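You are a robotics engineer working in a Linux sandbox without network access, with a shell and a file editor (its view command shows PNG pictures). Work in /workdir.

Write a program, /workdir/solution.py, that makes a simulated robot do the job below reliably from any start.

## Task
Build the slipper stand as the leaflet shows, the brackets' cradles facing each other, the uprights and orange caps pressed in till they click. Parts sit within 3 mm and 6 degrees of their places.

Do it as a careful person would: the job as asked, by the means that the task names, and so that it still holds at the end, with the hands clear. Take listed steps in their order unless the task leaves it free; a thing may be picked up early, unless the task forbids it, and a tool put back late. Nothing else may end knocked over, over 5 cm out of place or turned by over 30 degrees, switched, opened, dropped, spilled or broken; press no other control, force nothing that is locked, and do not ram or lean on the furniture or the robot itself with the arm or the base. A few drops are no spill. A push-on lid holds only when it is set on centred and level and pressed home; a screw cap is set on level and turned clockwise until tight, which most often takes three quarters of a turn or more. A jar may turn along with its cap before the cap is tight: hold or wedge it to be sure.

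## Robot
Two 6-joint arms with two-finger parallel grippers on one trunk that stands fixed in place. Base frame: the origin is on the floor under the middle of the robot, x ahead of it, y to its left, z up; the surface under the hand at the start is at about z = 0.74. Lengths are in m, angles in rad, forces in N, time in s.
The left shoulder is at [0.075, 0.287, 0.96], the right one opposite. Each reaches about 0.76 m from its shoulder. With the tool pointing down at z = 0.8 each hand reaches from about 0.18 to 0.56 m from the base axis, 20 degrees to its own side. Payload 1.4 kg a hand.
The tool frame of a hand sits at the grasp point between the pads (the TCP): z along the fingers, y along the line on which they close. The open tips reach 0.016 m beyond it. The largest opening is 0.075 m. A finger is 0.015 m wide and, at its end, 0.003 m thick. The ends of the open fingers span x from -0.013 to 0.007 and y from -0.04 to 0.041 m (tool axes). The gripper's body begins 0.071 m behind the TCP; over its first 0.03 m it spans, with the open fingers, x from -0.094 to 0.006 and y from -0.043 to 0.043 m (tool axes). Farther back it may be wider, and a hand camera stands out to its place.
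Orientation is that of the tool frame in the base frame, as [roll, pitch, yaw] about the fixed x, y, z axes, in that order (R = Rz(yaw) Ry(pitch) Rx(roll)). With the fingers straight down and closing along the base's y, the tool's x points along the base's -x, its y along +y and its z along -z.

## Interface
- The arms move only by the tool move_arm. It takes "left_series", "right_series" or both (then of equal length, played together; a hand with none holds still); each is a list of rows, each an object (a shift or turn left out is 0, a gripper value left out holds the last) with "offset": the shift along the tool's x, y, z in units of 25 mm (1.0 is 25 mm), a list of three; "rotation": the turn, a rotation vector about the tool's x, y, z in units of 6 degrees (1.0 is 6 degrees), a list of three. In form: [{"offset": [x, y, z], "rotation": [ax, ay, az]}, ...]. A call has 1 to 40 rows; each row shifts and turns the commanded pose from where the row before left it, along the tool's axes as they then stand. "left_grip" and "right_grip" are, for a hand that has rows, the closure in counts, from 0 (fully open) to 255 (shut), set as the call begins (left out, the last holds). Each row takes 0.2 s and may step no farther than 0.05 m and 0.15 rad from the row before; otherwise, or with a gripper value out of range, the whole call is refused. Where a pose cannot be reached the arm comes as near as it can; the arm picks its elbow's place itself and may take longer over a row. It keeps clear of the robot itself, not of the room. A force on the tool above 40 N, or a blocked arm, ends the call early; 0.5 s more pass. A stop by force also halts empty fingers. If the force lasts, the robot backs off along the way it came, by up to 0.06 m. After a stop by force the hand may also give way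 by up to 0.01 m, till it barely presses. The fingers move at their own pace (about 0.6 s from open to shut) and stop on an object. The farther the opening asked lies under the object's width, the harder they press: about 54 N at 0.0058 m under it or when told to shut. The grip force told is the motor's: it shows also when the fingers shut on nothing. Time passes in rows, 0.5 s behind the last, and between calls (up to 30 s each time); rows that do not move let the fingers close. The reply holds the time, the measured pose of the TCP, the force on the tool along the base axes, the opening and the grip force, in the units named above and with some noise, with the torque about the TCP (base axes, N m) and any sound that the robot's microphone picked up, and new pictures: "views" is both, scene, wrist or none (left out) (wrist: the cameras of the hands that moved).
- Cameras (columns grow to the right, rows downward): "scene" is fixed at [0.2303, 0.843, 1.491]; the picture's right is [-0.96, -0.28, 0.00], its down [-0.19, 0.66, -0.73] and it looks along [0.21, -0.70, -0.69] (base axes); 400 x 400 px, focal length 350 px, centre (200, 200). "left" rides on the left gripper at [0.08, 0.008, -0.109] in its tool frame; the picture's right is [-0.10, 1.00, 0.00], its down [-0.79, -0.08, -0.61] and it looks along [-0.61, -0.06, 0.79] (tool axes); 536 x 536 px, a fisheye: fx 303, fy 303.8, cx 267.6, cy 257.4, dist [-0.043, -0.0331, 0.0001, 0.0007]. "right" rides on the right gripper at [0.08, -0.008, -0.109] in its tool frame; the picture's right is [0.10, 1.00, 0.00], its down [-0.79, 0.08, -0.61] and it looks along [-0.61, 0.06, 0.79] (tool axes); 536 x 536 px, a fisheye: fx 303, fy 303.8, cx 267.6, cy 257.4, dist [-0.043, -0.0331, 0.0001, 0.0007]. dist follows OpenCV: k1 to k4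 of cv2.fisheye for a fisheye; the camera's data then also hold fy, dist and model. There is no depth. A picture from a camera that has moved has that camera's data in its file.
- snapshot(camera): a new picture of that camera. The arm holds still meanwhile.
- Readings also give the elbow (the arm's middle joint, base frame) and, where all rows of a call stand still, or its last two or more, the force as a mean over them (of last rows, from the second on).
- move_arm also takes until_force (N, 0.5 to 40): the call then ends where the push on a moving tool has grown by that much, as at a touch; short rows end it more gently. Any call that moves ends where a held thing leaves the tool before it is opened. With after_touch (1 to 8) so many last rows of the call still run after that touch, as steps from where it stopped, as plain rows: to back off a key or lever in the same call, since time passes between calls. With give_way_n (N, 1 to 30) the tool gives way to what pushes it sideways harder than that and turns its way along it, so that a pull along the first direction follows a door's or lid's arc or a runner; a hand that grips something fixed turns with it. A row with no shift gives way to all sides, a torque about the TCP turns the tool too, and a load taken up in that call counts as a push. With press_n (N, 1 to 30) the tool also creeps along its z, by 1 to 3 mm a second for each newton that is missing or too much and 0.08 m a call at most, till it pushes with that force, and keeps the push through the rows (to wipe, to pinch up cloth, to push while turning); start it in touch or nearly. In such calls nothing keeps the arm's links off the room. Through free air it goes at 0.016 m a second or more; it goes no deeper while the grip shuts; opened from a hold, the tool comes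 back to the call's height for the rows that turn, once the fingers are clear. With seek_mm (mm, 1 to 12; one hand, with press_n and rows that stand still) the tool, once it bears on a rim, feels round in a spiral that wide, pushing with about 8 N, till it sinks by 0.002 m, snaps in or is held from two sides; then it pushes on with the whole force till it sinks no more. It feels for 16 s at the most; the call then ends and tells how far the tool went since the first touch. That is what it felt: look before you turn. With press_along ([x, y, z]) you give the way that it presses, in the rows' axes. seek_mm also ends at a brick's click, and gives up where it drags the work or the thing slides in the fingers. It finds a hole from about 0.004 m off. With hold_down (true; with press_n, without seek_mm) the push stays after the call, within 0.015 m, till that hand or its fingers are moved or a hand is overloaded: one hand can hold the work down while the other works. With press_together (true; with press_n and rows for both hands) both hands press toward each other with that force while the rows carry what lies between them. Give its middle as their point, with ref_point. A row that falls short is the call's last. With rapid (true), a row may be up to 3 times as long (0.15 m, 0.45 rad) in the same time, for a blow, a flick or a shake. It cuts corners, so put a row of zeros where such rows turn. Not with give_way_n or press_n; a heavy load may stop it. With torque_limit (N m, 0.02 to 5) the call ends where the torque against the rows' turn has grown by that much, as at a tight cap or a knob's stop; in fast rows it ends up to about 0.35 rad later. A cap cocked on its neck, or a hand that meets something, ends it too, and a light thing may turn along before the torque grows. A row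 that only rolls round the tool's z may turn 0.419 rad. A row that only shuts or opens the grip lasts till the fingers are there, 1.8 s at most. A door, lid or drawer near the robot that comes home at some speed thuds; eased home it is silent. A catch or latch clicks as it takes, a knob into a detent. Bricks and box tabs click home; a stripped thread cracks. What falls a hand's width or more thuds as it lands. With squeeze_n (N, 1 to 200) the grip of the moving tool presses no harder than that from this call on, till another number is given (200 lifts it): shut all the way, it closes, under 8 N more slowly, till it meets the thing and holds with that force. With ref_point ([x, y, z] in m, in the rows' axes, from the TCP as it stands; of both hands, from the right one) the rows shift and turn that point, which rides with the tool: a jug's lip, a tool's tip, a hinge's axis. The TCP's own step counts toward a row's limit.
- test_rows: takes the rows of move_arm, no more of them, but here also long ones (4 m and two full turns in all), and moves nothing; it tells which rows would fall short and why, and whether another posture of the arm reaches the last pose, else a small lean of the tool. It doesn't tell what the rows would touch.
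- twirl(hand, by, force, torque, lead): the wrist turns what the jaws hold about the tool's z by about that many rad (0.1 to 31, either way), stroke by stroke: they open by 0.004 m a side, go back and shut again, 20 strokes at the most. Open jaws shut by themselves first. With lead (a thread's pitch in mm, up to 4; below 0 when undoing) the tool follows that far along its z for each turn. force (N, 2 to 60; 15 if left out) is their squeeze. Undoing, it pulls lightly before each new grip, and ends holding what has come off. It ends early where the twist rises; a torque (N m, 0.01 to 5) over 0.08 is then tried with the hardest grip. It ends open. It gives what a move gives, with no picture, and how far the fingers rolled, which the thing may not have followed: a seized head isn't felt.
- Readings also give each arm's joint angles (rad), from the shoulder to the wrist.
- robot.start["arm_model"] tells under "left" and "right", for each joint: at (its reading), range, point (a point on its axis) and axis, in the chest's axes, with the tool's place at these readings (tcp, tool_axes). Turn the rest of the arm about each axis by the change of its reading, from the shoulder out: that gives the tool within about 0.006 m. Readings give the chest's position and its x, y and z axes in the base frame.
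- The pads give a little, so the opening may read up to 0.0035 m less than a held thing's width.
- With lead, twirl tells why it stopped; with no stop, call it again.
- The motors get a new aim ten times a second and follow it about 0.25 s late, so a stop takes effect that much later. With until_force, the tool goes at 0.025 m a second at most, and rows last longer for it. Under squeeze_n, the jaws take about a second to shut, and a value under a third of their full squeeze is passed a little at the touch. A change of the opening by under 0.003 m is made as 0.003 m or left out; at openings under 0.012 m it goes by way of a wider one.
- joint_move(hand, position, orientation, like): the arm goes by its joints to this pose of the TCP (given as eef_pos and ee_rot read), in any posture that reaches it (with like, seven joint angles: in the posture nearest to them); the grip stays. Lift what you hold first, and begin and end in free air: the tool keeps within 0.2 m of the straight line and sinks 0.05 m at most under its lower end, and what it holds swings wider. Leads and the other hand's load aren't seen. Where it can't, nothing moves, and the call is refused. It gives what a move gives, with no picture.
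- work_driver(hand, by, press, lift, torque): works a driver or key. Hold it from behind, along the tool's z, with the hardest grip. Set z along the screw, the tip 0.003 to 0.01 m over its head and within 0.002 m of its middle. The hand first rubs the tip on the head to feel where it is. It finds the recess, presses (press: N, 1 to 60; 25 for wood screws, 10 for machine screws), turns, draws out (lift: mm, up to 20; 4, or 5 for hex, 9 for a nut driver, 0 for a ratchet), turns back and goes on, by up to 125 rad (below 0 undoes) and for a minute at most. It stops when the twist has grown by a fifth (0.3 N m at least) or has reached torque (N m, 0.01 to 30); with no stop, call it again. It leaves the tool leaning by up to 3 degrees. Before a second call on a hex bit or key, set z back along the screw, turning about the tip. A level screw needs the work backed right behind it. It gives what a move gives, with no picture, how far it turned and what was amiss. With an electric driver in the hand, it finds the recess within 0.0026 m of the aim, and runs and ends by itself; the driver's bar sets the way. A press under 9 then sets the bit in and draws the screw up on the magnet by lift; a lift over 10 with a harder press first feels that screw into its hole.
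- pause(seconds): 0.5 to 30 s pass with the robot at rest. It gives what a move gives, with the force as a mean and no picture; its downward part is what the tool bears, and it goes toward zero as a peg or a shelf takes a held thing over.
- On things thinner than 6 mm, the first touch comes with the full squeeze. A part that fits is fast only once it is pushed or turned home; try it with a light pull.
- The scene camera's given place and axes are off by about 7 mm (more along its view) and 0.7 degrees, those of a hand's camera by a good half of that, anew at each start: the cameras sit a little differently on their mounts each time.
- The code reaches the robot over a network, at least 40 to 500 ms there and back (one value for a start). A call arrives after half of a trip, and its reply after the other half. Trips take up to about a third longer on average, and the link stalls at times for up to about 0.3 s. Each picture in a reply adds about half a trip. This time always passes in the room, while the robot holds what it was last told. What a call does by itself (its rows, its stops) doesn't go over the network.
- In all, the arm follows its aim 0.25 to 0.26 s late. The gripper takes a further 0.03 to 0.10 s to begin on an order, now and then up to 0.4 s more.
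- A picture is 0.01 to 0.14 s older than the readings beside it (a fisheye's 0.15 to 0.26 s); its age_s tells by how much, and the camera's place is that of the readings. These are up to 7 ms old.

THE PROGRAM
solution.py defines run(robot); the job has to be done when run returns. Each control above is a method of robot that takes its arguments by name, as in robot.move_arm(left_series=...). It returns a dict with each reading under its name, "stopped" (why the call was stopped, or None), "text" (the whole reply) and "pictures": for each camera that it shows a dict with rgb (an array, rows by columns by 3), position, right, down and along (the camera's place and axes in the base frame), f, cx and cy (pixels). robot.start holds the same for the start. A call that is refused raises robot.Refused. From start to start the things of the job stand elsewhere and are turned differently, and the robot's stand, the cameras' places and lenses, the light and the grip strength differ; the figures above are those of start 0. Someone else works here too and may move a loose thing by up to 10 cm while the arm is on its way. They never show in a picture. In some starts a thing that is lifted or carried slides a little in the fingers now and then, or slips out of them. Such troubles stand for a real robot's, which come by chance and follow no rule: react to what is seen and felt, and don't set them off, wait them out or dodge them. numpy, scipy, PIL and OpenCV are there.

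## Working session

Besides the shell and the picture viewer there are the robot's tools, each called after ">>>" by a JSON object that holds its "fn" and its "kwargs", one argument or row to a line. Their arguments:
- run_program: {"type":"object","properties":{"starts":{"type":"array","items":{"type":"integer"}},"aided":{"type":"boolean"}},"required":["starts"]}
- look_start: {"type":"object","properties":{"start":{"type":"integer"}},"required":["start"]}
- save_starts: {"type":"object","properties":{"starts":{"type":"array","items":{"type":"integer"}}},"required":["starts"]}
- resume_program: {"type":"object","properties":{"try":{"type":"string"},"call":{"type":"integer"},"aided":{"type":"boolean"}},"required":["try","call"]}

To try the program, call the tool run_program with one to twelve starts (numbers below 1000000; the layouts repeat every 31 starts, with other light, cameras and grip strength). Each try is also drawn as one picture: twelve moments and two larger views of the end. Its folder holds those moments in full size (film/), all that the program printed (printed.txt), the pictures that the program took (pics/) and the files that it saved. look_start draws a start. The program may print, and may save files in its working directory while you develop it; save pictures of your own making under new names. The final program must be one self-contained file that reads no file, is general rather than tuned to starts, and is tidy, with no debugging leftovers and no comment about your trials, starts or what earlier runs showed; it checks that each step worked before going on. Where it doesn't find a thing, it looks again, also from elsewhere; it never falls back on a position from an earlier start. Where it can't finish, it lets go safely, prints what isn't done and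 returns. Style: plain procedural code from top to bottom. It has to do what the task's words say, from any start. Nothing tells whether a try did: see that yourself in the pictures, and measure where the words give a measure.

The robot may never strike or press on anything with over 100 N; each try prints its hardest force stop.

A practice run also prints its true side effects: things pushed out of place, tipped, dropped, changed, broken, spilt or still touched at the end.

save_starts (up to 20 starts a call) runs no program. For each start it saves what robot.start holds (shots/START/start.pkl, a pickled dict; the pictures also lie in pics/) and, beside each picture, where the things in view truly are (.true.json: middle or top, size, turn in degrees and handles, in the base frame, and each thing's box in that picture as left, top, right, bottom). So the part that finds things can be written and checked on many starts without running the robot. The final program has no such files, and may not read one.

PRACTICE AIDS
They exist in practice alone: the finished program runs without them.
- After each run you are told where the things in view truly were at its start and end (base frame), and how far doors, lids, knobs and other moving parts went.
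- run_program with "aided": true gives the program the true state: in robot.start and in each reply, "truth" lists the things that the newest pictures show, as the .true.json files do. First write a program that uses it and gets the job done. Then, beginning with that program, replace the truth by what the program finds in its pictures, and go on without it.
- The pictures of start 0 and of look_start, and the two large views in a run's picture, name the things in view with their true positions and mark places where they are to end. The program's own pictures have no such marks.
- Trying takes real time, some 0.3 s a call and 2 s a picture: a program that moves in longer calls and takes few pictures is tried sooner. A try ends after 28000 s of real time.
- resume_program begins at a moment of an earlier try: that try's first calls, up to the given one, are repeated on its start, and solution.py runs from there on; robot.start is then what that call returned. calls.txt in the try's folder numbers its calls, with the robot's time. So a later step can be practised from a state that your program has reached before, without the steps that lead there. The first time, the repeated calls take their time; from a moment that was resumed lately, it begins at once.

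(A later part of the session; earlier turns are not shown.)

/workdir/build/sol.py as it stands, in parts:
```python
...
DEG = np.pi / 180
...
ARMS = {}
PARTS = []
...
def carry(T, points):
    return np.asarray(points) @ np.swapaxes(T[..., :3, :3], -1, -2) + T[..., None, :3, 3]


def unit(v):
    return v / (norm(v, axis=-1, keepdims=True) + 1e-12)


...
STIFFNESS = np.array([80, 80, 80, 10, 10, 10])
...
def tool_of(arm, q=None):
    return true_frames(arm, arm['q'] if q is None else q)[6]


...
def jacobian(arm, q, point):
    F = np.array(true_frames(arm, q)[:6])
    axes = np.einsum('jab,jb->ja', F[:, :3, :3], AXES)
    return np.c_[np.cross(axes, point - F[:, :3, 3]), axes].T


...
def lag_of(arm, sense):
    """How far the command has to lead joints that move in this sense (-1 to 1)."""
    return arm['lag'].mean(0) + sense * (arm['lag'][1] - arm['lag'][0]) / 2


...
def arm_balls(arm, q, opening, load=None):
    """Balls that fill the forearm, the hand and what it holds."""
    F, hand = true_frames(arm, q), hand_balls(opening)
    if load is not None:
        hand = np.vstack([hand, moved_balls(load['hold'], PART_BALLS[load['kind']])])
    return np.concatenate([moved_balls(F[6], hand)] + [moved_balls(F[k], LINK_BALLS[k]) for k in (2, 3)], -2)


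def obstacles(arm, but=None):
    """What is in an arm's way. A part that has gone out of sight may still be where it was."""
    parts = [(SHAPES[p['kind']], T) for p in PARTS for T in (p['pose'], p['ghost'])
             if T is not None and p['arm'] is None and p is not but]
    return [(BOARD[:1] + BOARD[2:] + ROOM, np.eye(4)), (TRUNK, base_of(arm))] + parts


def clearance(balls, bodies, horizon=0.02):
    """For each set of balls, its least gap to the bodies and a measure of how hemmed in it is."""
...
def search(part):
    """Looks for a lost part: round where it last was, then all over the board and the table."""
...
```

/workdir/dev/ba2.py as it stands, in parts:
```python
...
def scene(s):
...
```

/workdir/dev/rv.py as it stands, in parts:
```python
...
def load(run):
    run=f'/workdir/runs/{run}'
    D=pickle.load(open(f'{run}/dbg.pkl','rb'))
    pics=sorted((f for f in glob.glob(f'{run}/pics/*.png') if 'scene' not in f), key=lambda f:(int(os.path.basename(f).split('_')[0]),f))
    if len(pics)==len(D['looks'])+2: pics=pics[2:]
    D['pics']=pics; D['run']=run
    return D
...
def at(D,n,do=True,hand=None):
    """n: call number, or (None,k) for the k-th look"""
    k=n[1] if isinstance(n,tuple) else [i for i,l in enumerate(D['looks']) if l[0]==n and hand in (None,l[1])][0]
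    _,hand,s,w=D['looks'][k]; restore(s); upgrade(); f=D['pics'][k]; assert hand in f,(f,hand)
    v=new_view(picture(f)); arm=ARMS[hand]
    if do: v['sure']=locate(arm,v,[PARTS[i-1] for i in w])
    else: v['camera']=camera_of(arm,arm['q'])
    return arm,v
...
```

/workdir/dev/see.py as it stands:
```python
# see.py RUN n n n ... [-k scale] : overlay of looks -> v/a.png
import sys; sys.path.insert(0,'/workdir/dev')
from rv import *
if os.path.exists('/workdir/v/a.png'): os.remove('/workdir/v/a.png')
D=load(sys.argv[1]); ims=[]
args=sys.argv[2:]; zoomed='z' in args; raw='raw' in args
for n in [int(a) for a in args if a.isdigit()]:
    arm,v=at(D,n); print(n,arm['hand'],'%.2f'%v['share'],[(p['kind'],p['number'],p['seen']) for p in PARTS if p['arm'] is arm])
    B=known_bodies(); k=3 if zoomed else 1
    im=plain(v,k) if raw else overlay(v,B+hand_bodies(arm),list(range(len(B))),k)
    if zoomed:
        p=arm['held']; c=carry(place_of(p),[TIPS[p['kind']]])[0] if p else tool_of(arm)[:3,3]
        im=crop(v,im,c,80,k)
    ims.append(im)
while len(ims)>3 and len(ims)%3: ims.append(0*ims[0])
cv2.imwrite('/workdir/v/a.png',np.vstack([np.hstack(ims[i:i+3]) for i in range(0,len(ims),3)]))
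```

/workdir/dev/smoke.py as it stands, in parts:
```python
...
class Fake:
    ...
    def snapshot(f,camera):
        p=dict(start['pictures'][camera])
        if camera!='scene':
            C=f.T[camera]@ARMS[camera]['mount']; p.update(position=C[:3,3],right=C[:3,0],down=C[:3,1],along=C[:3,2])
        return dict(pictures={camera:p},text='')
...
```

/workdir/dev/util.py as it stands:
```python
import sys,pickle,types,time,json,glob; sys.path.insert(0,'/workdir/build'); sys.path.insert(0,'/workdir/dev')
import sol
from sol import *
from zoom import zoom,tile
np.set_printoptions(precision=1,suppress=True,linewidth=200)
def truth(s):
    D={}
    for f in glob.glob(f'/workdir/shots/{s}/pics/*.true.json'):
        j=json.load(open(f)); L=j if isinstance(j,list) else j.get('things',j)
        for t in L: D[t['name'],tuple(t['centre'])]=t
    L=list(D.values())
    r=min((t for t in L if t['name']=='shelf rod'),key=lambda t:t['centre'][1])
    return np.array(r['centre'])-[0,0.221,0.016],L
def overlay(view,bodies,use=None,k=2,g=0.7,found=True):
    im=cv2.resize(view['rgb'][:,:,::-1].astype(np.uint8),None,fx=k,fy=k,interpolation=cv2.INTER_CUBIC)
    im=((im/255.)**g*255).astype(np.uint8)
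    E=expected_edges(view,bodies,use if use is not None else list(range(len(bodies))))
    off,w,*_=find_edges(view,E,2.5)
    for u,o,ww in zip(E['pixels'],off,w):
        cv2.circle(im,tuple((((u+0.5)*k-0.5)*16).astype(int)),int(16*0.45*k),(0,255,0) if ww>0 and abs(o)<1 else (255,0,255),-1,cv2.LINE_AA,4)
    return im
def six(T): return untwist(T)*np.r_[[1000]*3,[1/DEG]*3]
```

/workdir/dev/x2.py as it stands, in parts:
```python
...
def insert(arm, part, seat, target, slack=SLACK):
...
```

View /workdir/runs/018_start9/film.png

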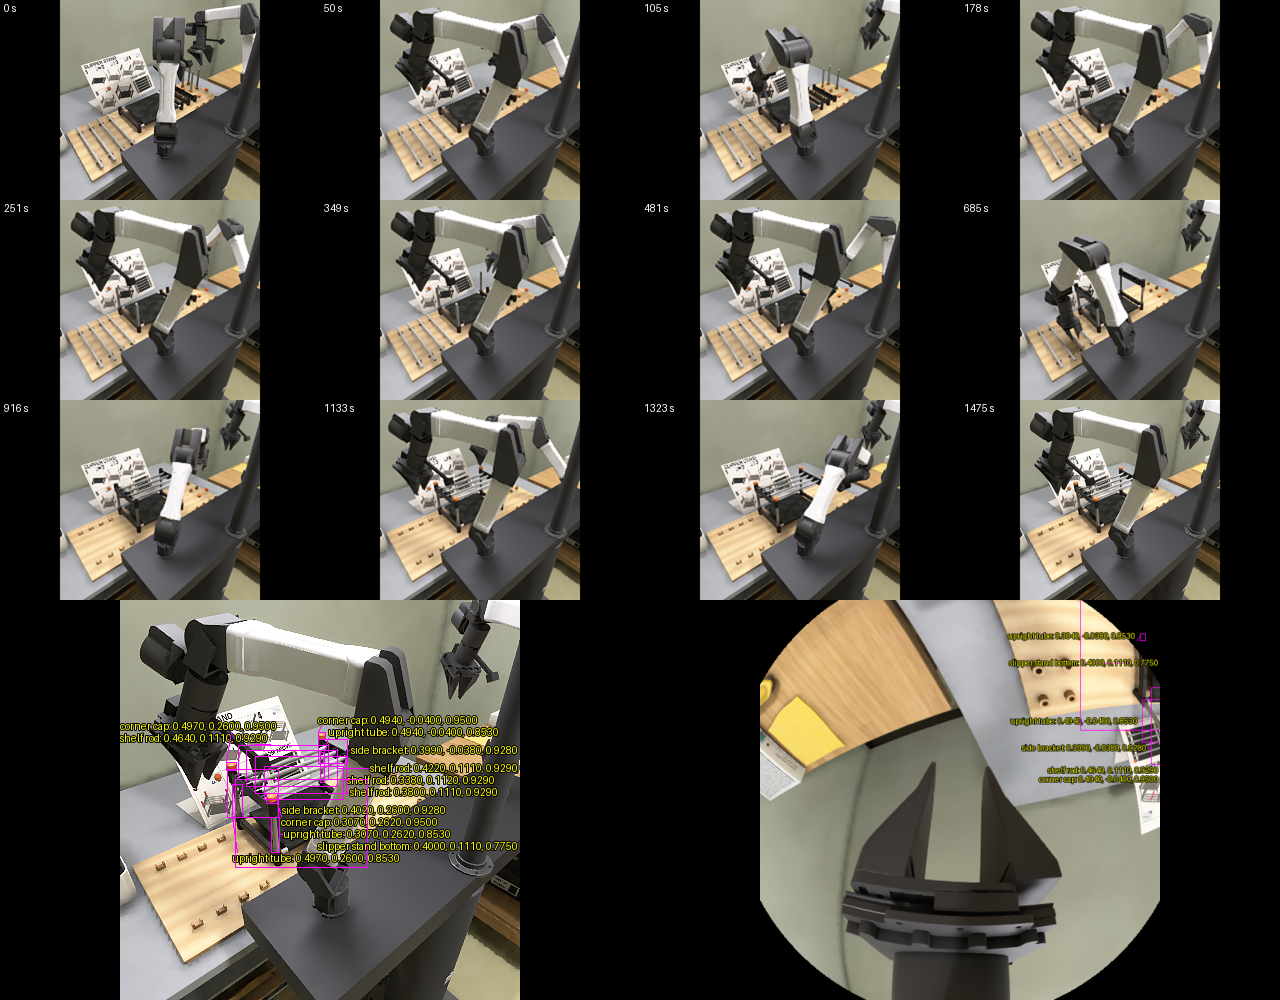

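```bash
cd /workdir && cat dev/rv.py && cat > dev/_t.py <<'EOF'
import sys; sys.path.insert(0,'/workdir/dev')
from rv import *
D=load('018_start9')
for n in (95,281,283):
    arm,v=at(D,n)
    other=[a for a in ARMS.values() if a is not arm][0]
    print(n,arm['hand'],(arm['q']/DEG).round(),'other',(other['q']/DEG).round())
    side=1 if other['hand']=='left' else -1
    qo=np.array([side*0.45,-0.3,1.75,1.2,0,0])
    A=arm_balls(arm,arm['q'],arm['width'],arm['held']); B=arm_balls(other,qo,0.03)
    d=norm(A[:,None,:3]-B[None,:,:3],axis=-1)-A[:,None,3]-B[None,:,3]
    i,j=np.unravel_index(d.argmin(),d.shape); print(' gap to other',d.min(),A[i].round(3),B[j].round(3),i,len(A),j,len(B))
    for k,b in enumerate(obstacles(arm)):
        g=[clearance(A[None,i:i+1],[b],0.05)[0][0] for i in range(len(A))]
        if min(g)<0.03: print('  body',k,min(g),np.argmin(g),carry(inv(tool_of(arm)),[A[np.argmin(g),:3]]).round(3),b[1][:3,3].round(3))
EOF
python dev/_t.py; python dev/see.py 018_start9 281 283
```

```text
# review looks of a run
import sys; sys.path.insert(0,'/workdir/dev')
from util import *
from PIL import Image
import os
def load(run):
    run=f'/workdir/runs/{run}'
    D=pickle.load(open(f'{run}/dbg.pkl','rb'))
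    pics=sorted((f for f in glob.glob(f'{run}/pics/*.png') if 'scene' not in f), key=lambda f:(int(os.path.basename(f).split('_')[0]),f))
    if len(pics)==len(D['looks'])+2: pics=pics[2:]
    D['pics']=pics; D['run']=run
    return D
def picture(f):
    j=json.load(open(f[:-4]+'.json')); j['rgb']=np.array(Image.open(f).convert('RGB')); return j
def restore(s):
    a,p,extra=pickle.loads(s); ARMS.clear(); ARMS.update(a); PARTS[:]=p
    for k,v in extra.items():
        g=getattr(sol,k); g.clear(); (g.update if isinstance(g,dict) else g.extend)(v)
def upgrade():
    for p in PARTS:
        p.setdefault('ghost',None); p.setdefault('losses',0)
        if 'firm' not in p: p['firm']=p['done'] or p['kind'] in('tube','rod') and p['pose'] is not None and p['arm'] is None and p['hold'] is None
def at(D,n,do=True,hand=None):
    """n: call number, or (None,k) for the k-th look"""
    k=n[1] if isinstance(n,tuple) else [i for i,l in enumerate(D['looks']) if l[0]==n and hand in (None,l[1])][0]
    _,hand,s,w=D['looks'][k]; restore(s); upgrade(); f=D['pics'][k]; assert hand in f,(f,hand)
    v=new_view(picture(f)); arm=ARMS[hand]
    if do: v['sure']=locate(arm,v,[PARTS[i-1] for i in w])
    else: v['camera']=camera_of(arm,arm['q'])
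    return arm,v
def crop(v,im,p,r,k):
    u=project(v,carry(inv(v['camera']),[p]))[0]; u=np.clip(u,r,536-r).astype(int)
    return im[(u[1]-r)*k:(u[1]+r)*k,(u[0]-r)*k:(u[0]+r)*k]
def plain(v,k,g=0.7):
    im=cv2.resize(v['rgb'][:,:,::-1].astype(np.uint8),None,fx=k,fy=k,interpolation=cv2.INTER_CUBIC)
    return ((im/255.)**g*255).astype(np.uint8)
def wire(v,im,shape,T,k,col=(0,255,0)):
    eye=carry(inv(T),[v['camera'][:3,3]])[0]
    for s in shape:
        front=s['planes'][:,:3]@eye+s['planes'][:,3]>0
        for a,b,f,g in s['edges']:
            if (front[f] or front[g]) and (front[f]!=front[g] or s['planes'][f,:3]@s['planes'][g,:3]<0.5):
                P=carry(T,np.linspace(s['corners'][a],s['corners'][b],max(2,int(norm(s['corners'][a]-s['corners'][b])/0.0015))))
                way=unit(P-v['camera'][:3,3]); d=cast([(shape,T)],v['camera'][:3,3],way)[0]
                P=P[d>norm(P-v['camera'][:3,3],axis=1)-0.0005]
                for u in project(v,carry(inv(v['camera']),P)): cv2.circle(im,tuple((((u+0.5)*k-0.5)*16).astype(int)),14,col,-1,cv2.LINE_AA,4)
    return im
95 right [69. 53. 49. 31.  1. -2.] other [ 26. -18. 100.  69.  -0.  -0.]
 gap to other 0.0794422380739061 [-0.1  0.1  0.3  0. ] [-0.1  0.3  0.4  0. ] 159 160 122 145
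  body 1 0.0222134068608284 137 [[ 0.1 -0.  -0.1]] [-0.3 -0.1 -0.8]
  body 2 0.01564520224928856 138 [[0.1 0.  0.1]] [ 0. -0. -0.]
281 left [-58.  53.  60.  58.  -2. -23.] other [-26. -18. 101.  69.   0.  -0.]
 gap to other 0.1750343931964889 [-0.  -0.3  0.3  0. ] [-0.1 -0.5  0.3  0. ] 144 145 33 145
  body 1 0.02748740464448929 137 [[ 0.1  0.  -0.1]] [-0.4 -0.1 -0.8]
  body 6 0.01871468499302864 126 [[-0.   0.  -0.1]] [-0.1 -0.1  0.1]
  body 12 0.012743856757879257 126 [[-0.   0.  -0.1]] [ 0.  -0.1  0.2]
283 left [-58.  56.  61.  54.  -2. -23.] other [-26. -18. 101.  69.   0.  -0.]
 gap to other 0.18301205290796063 [-0.  -0.3  0.2  0. ] [-0.1 -0.5  0.3  0. ] 144 145 0 145
  body 1 0.027917079627513885 137 [[ 0.1 -0.  -0.1]] [-0.4 -0.1 -0.8]
  body 6 0.019922342151403427 126 [[-0.   0.  -0.1]] [-0.1 -0.1  0.1]
  body 11 0.0014191942755132914 0 [[0. 0. 0.]] [-0.  -0.2  0. ]
  body 12 0.01382894441485405 126 [[-0.   0.  -0.1]] [ 0.  -0.1  0.2]
281 left 0.84 []
283 left 0.85 []
```

View /workdir/v/a.png

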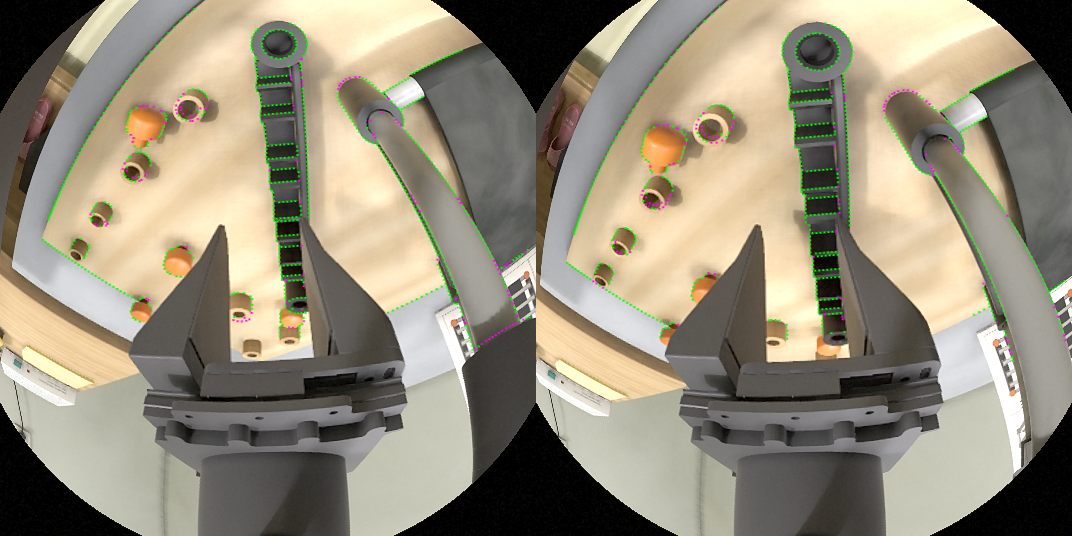

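```bash
cd /workdir && cat > dev/_t.py <<'EOF'
import sys; sys.path.insert(0,'/workdir/dev')
from rv import *
np.set_printoptions(precision=3,suppress=True,linewidth=200)
D=load('018_start9')
print(D.keys())
for n in (281,283):
    arm,v=at(D,n)
    T=tool_of(arm)
    print(n,'lag',((arm['aim']-arm['q'])*1000).round(),'exp',(lag_of(arm,arm['sense'])*1000).round())
    b=PARTS[10]; print(' sleeve in tool',carry(inv(T)@b['pose'],[(s*0.095,0,z) for s in (-1,1) for z in (0,0.04)]))
    A=arm_balls(arm,arm['q'],arm['width']); print(carry(inv(T),[A[126,:3]]),A[126,3])
    J=jacobian(arm,arm['q'],T[:3,3])
    for lag in ((arm['aim']-arm['q']-lag_of(arm,arm['sense'])),np.array([91-9,258-26,51-19,-274+23,-225+18,64-13])/1000):
        w=np.linalg.solve(J.T,lag*STIFFNESS); F=T[:3,:3].T@w[:3]; M=T[:3,:3].T@w[3:]
        p=np.cross(F,M)/(F@F); print(' F',F,'line',[ (p+unit(F)*s).round(3) for s in (-0.15,-0.1,-0.05,0,0.05,0.1)], 'pitch',F@M/(F@F))
EOF
python dev/_t.py; for f in runs/01[3678]_start*/log.txt; do python - $f <<'EOF'
import sys,re,numpy as np
for l in open(sys.argv[1]):
    m=re.search(r'^\[(\d+).*travel (\w+) (\w+).*miss \[(.*?)\] q \[(.*?)\]',l)
    if m:
        v=np.array(list(map(float,m[4].split())))
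        if np.linalg.norm(v)>9 and m[3]=='True': print(sys.argv[1][5:-8],m[1],m[2],v,m[5])
EOF
done
```

```text
dict_keys(['n', 't', 'looks', 'calls', 'checks', 'truth', 'board', 'limit', 'kind', 'pics', 'run'])
281 lag [ 43.  53. -13. -19.  -8.  26.] exp [ 18.  35.   1. -25.   4.  16.]
 sleeve in tool [[-0.121  0.167 -0.062]
 [-0.128  0.166 -0.101]
 [ 0.031  0.057 -0.087]
 [ 0.024  0.056 -0.126]]
[[-0.008  0.034 -0.082]] 0.02
 F [-19.295  -3.126   1.817] line [array([ 0.124,  0.03 , -0.254]), array([ 0.075,  0.022, -0.25 ]), array([ 0.025,  0.014, -0.245]), array([-0.024,  0.006, -0.24 ]), array([-0.073, -0.002, -0.236]), array([-0.122, -0.01 , -0.231])] pitch 0.022109721546934795
 F [-55.116  -8.267  41.245] line [array([ 0.018, -0.005, -0.229]), array([-0.022, -0.011, -0.199]), array([-0.061, -0.017, -0.17 ]), array([-0.101, -0.023, -0.14 ]), array([-0.141, -0.029, -0.11 ]), array([-0.181, -0.035, -0.08 ])] pitch 0.03162952655771434
283 lag [ 45.  60. -20. -28. -40.  26.] exp [ 18.  48.  -1. -26. -27.  16.]
 sleeve in tool [[-0.124  0.168 -0.091]
 [-0.131  0.167 -0.13 ]
 [ 0.028  0.057 -0.115]
 [ 0.021  0.056 -0.154]]
[[-0.008  0.034 -0.082]] 0.02
 F [-19.184  -2.747   1.955] line [array([ 0.123,  0.027, -0.251]), array([ 0.074,  0.02 , -0.246]), array([ 0.024,  0.013, -0.241]), array([-0.025,  0.006, -0.236]), array([-0.074, -0.001, -0.231]), array([-0.123, -0.008, -0.226])] pitch 0.023099543853592436
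 F [-51.655  -6.955  44.097] line [array([ 0.009, -0.009, -0.223]), array([-0.029, -0.014, -0.191]), array([-0.067, -0.019, -0.159]), array([-0.104, -0.024, -0.126]), array([-0.142, -0.029, -0.094]), array([-0.18 , -0.035, -0.062])] pitch 0.030544250044818932
013_start1 31 right [ -1.7   0.  -12.3] 46 65 44  9 -3 -1
013_start1 56 right [-9.4 -5.6  6.9]   2   6 127   7  -4  -6
013_start1 60 right [ -0.5 -11.2   7.9]  -4  20 110  10  -2  -4
013_start1 64 right [ -2.5 -13.1  -4. ] -24  41  77  58 -18  96
013_start1 67 right [-10.7 -16.5  -3.1]   21   28   88   55   28 -101
013_start1 69 right [-3.5 -8.1 -2.6]  23  47  62  74  19 -77
013_start1 71 right [-17.6 -12.5 -16.5]   5  43  60  72  11 -86
013_start1 74 right [-15.9  -6.5 -11.6] -27  44  64  70 -18  82
013_start1 77 right [-13.6  -9.1 -15.7]  34  39  73  65  19 -85
013_start1 79 right [-15.2 -12.    0.5]  11  15 106  61   9 -60
013_start1 81 right [-6.8 -5.7 -3.5]  34  26  90  69   5 -36
013_start1 83 right [ 3.1 -7.4 -5.9] 31 37 70 51 -4 -9
013_start1 85 right [-11.7  -9.4 -13.3] 30 39 67 74 -9 59
013_start1 88 left [-3.  -8.5  3.6] -20  32  81  50   3   8
013_start1 90 left [-3.2 -7.  10.8] -40  22  96  66  -1  59
013_start1 93 left [-4.2 -9.3 -1.7]  19  40  74  68  19 -91
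013_start1 103 right [ -3.3  -5.8 -12.6] -29  38  88  62 -26  70
013_start1 105 right [-7.6 -6.8 -0.6]  11  33  63  72  -3 -19
013_start1 107 right [-12.7  -7.4   1. ]  27  35  77  69   9 -73
013_start1 109 right [-9.3 -6.9 -6.8]  12  38  70  73   9 -58
013_start1 111 right [-3.1 -1.8 -8.6]  14  40  63  69  -7 -46
013_start1 113 right [-12.7  -6.6 -17.4] -5 39 62 65  5 24
013_start1 115 right [-50.4  -0.4   3.5]  -7  24  99  55 -16  63
013_start1 117 right [-6.2 -8.6  5.8] -25  24  95  67  -5  46
013_start1 119 right [ -3.9   0.3 -10.6]  28  38  67  54  -8 -19
013_start1 121 right [-15.1 -11.4  -9.8] 42 40 64 72 -3 12
013_start1 138 right [  0.7 -10.3 -11.1]   2  17 111  11  -5  -7
013_start1 198 right [-7.   1.5 22.7] 61 50 59 30  2  4
013_start1 210 right [-0.1  9.5 11. ] 61 46 63 30  2  4
013_start1 246 right [ -5.9   2.5 -38.2] 61 43 61 31  2  4
013_start11 162 right [-1.5 -1.4 -9.2]  18  49  61  46 -15 -27
013_start11 341 left [ 3.1 -0.   8.5] -17  28  78  56  -3  75
013_start11 591 right [9.7 8.1 5.2] 13 39 91 54  1 14
013_start11 627 right [-1.2 -5.3 11.8] 39 27 59 57 -2  1
013_start11 630 left [8.2 7.4 7.2] -8 15 68 73  2  6
013_start27 72 right [ -2.9  -2.7 -11.2] 67 58 47 24 -4 -1
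013_start8 421 left [-9.1 -1.  -7. ] -66  51  65  30  -5  -9
013_start8 575 left [-4.1  1.8 -9.7] -64  55  62  28  29  34
013_start8 637 left [11.   4.  -3.2]   22   -6  101   79   29 -103
016_start0 336 left [ 3.4  7.1 -9.5] -47  49  69  43  -2 -10
016_start0 467 left [8.  0.6 9.8] -18  12  95  61   2  73
016_start0 526 left [-10.1   3.7 -10.9] -60  48  71  31  -3  -7
016_start0 752 left [ -7.2   5.  -13.8] -54  53  67  23  23  29
016_start15 104 right [ 19.  -37.2  -0.9] -15  28  85  71 -10 -43
017_start1 261 left [-1.6  0.5 -9.2] -57  64  44  45 -10 -19
017_start15 356 right [ 3.5 -1.1  9.6] -23  49  76  53  -4 -24
017_start26 279 left [  4.1  12.3 -16.6] -65  52  70  31 -43 -56
017_start26 319 left [ 2.2 -2.7 12. ]    8   26   78   73   29 -103
017_start26 322 right [-7.6  0.2 -5.2]   8  31  67  71 -27 110
017_start26 453 right [ -9.6   0.2 -12.5]   8  32  59  77 -27 110
017_start26 455 right [-14.7  -2.  -13.6]  6 36 94 54 -6 44
017_start26 457 right [-20.9  -0.5 -14.3]  5 56 59 71 -3 24
017_start26 493 right [-14.9  -2.8 -14.5] -42  55  64  62  -8  67
017_start26 495 right [-7.7 -6.7  4.4] -43  52  73  57  -8  75
017_start26 497 right [-15.3  -2.1   2.8] -20  41  69  68   2 -71
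017_start26 499 right [-11.7  -3.9  -8.6] -27  48  79  56  -7  61
017_start26 501 right [-9.8 -3.4 -2.1] -10  42  87  41   5 -98
017_start26 520 right [-15.7   4.8 -11. ] 56 45 49 34  3  0
017_start26 569 right [ 1.8  3.5 10.6]   7  28 117  -4   0  -3
017_start4 233 right [3.5 0.3 8.5] -2 43 84 37 -1 -2
018_start14 348 left [ 2.1 -2.4  9.5] -33  38  67  39 -16  62
018_start14 378 left [ 3.7 -3.3  8.3] -34  36  64  52 -11  60
018_start14 462 right [ 4.9 -1.8  8.2] -13  48  77  56   1 -84
018_start14 497 left [ 7.4 -2.9  4.9] -39  13 145 -28   5   3
018_start14 776 left [ 0.9 -0.5 10. ] -25  49  46  52   3  65
018_start15 30 right [ -3.6  -4.1 -11. ] 46 59 36 39 -2  2
018_start15 244 right [-10.1  -0.1  -4.4]   2  57  62  56  26 -86
018_start15 263 right [ 6.7 -0.4 13.9]  -3  79  30  66  36 -95
018_start18 209 left [-10.4   0.3  -6.1]   2  41  63  65  31 -99
018_start18 410 left [-2.4 -4.5 -8.6] -24  36  45  65   4   5
018_start18 417 right [0.9 0.2 9.1] 32 36 79 34  7 19
018_start18 453 left [ 0.6 -0.7 10.3] -28  40  61  48  -8  63
018_start18 559 left [ 3.9 -0.8  8.9] -13  50  40  49   2   1
018_start18 587 right [ 7.  -0.1 10.1]  -3  55  67  63   5 -53
018_start18 727 left [ 1.3 -0.1 10.6] -23  16  72  50  -1  -2
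018_start22 203 left [-9.2  0.4 -5.7]    2   39   65   64   30 -101
018_start22 512 left [ 4.   1.  13.3] -14  49  39  50   0  -2
018_start22 538 right [ -6.8 -15.6   0.8]  -5  53  64  63  -3 -55
018_start22 540 right [-10.9 -11.8  -6.3]   2  54  64  67   4 -47
018_start22 543 right [ -7.5 -10.1   3.2] -18  17 141 -27 -15 -11
018_start22 559 right [ -2.6   0.2 -21.7] 49 41 54 34  1  3
018_start22 633 right [ 7.3 10.7 -0.7] -24  42  87  54 -10  66
018_start28 485 right [ 7.9 -0.7  5.1] -33  48  77  58 -10  68
018_start29 473 right [7.6 3.9 3.7]  32  25 112  45   0   4
018_start29 519 right [ 9.4 -0.9  4.8] 23 38 92 52  1 -6
018_start29 551 left [ -4.3  -0.7 -10.4]   2 -22 126  37   0   3
018_start30 479 right [0.  0.5 9.9]  28  39  57  69  14 -65
018_start30 501 left [ 1.3 -1.1 10.1] -27  21  77  45   8   6
018_start9 202 right [ 8.9  4.4 10.7]  24  31  73  70 -18  93
018_start9 205 left [ 5.5 10.5  3.7]  11  16  96  73  20 -88
018_start9 280 left [14.5  8.5 -9.6] -58  53  60  58  -2 -23
018_start9 533 right [ 8.3 -0.3  5.7] 22 50 70 55  1  0
018_start9 590 right [  5.5   5.5 -12.7] 33 27 67 48  0 -2
```

```bash
cd /workdir && cp solution.py /tmp/sol_keep.py && cat > solution.py <<'EOF'
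import numpy as np
def run(robot):
    print(robot.start['text'])
    r = robot.snapshot(camera='scene')
    r = robot.snapshot(camera='right')
    r = robot.pause(seconds=1)
    print(r['text'])
EOF
```

```text
(no output)
```

>>> {"fn": "resume_program", "kwargs": {
  "try": "018_start9",
  "call": 288,
  "aided": true
}}

```text
start 9: the program ran to its end; ended at 521 s after 3 calls; force stops 0; side effects: rack bracket is still touched; picture: runs/019_start9/film.png
truly, at the start (base frame, m): side bracket middle [0.405, -0.106, 0.772], turned -90.0 degrees; side bracket middle [0.405, -0.164, 0.772], turned 90.0 degrees; shelf rod middle [0.37, 0.331, 0.768], turned 0.0 degrees; shelf rod middle [0.37, 0.386, 0.768], turned 0.0 degrees; shelf rod middle [0.37, 0.441, 0.768], turned 0.0 degrees; shelf rod middle [0.37, 0.496, 0.768], turned 0.0 degrees; upright tube middle [0.405, -0.235, 0.827], turned -90.0 degrees; upright tube middle [0.405, -0.295, 0.827], turned -90.0 degrees; upright tube middle [0.485, -0.235, 0.827], turned -90.0 degrees; upright tube middle [0.485, -0.295, 0.827], turned -90.0 degrees; corner cap middle [0.32, -0.22, 0.764], turned 146.0 degrees; corner cap middle [0.339, -0.321, 0.764], turned 102.0 degrees; corner cap middle [0.446, -0.202, 0.764], turned 92.0 degrees; corner cap middle [0.232, -0.143, 0.764], turned 21.0 degrees; slipper stand bottom middle [0.4, 0.11, 0.775], turned -90.0 degrees; slipper stand board middle [0.37, 0.11, 0.755], turned -90.0 degrees
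truly, at the end (base frame, m): side bracket middle [0.325, -0.107, 0.772], turned -125.0 degrees; side bracket middle [0.399, -0.038, 0.928], turned 90.0 degrees; shelf rod middle [0.37, 0.331, 0.768], turned 0.0 degrees; shelf rod middle [0.37, 0.386, 0.768], turned 0.0 degrees; shelf rod middle [0.37, 0.441, 0.768], turned 0.0 degrees; shelf rod middle [0.37, 0.496, 0.768], turned 0.0 degrees; upright tube middle [0.496, 0.26, 0.853], turned -36.0 degrees; upright tube middle [0.494, -0.04, 0.853], turned -89.0 degrees; upright tube middle [0.306, 0.261, 0.853], turned -10.0 degrees; upright tube middle [0.304, -0.039, 0.853], turned 79.0 degrees; corner cap middle [0.32, -0.22, 0.764], turned 146.0 degrees; corner cap middle [0.339, -0.321, 0.764], turned 102.0 degrees; corner cap middle [0.446, -0.202, 0.764], turned 92.0 degrees; corner cap middle [0.232, -0.143, 0.764], turned 21.0 degrees; slipper stand board middle [0.37, 0.11, 0.755], turned -90.0 degrees; slipper stand bottom middle [0.4, 0.111, 0.775], turned -90.0 degrees
time_s: 519.2
left_eef_pos: [0.3124, -0.1081, 0.7939]
left_ee_rot: [-3.074, 0.091, 2.572]
left_ft_force: [-12.3, 3.0, 35.8]
left_ft_torque: [0.54, -0.07, 0.19]
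left_grip_width: 0.0364
left_grasp_force: 0.0
left_joint angles: [0.972, 1.038, 0.0, 1.0, 0.991, 1.543, 0.4]
left_elbow: [0.1999, 0.096, 1.0941]
right_eef_pos: [0.2834, -0.4109, 1.0745]
right_ee_rot: [-3.137, 0.511, 2.681]
right_ft_force: [1.5, 0.7, -2.1]
right_ft_torque: [0.02, -0.07, 0.07]
right_grip_width: 0.0356
right_grasp_force: 0.0
right_joint angles: [-0.457, -0.321, 0.0, 1.745, 1.206, 1.578, 0.003]
right_elbow: [0.003, -0.2719, 1.2099]
left joints allow a turn about the tool's z of: [2.443, -1.745]
chest position: [-0.0006, 0.0003, 0.9601]
chest axes: [[1.0, 0.0, 0.0007], [0.0, 1.0, -0.0002], [-0.0007, 0.0002, 1.0]]
stops so far: 6
time_s: 521.1
left_eef_pos: [0.3124, -0.1079, 0.7938]
left_ee_rot: [-3.074, 0.091, 2.572]
left_ft_force: [-10.6, 2.3, 35.7]
left_mean force: [-11.52, 1.94, 36.42]
left_ft_torque: [0.6, -0.03, 0.16]
left_grip_width: 0.0362
left_grasp_force: 0.0
left_joint angles: [0.972, 1.038, 0.0, 1.002, 0.99, 1.543, 0.4]
left_elbow: [0.1999, 0.096, 1.0941]
right_eef_pos: [0.2834, -0.4109, 1.0747]
right_ee_rot: [-3.137, 0.511, 2.681]
right_ft_force: [1.8, 0.2, -1.7]
right_mean force: [0.46, -0.05, -1.62]
right_ft_torque: [-0.04, -0.07, 0.07]
right_grip_width: 0.0356
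right_grasp_force: 0.1
right_joint angles: [-0.457, -0.321, 0.0, 1.745, 1.206, 1.578, 0.003]
right_elbow: [0.003, -0.2719, 1.2099]
chest position: [-0.0006, 0.0002, 0.9601]
chest axes: [[1.0, 0.0, 0.0006], [0.0, 1.0, -0.0002], [-0.0006, 0.0002, 1.0]]
stops so far: 6
```

```bash
cd /workdir && cp /tmp/sol_keep.py solution.py && ls runs/019_start9/pics | tail -4 && python - <<'EOF'
import cv2,glob,numpy as np
f=sorted(glob.glob('/workdir/runs/019_start9/pics/*scene.png'))[-1]
g=sorted(glob.glob('/workdir/runs/019_start9/pics/*right.png'))[-1]
a=cv2.resize(cv2.imread(f),(800,800),interpolation=cv2.INTER_CUBIC); b=cv2.resize(cv2.imread(g),(800,800),interpolation=cv2.INTER_CUBIC)
im=np.hstack([a,b]); cv2.imwrite('/workdir/v/a.png',((im/255.)**0.7*255).astype(np.uint8))
EOF
```

```text
329_scene.json
329_scene.png
330_right.json
330_right.png
```

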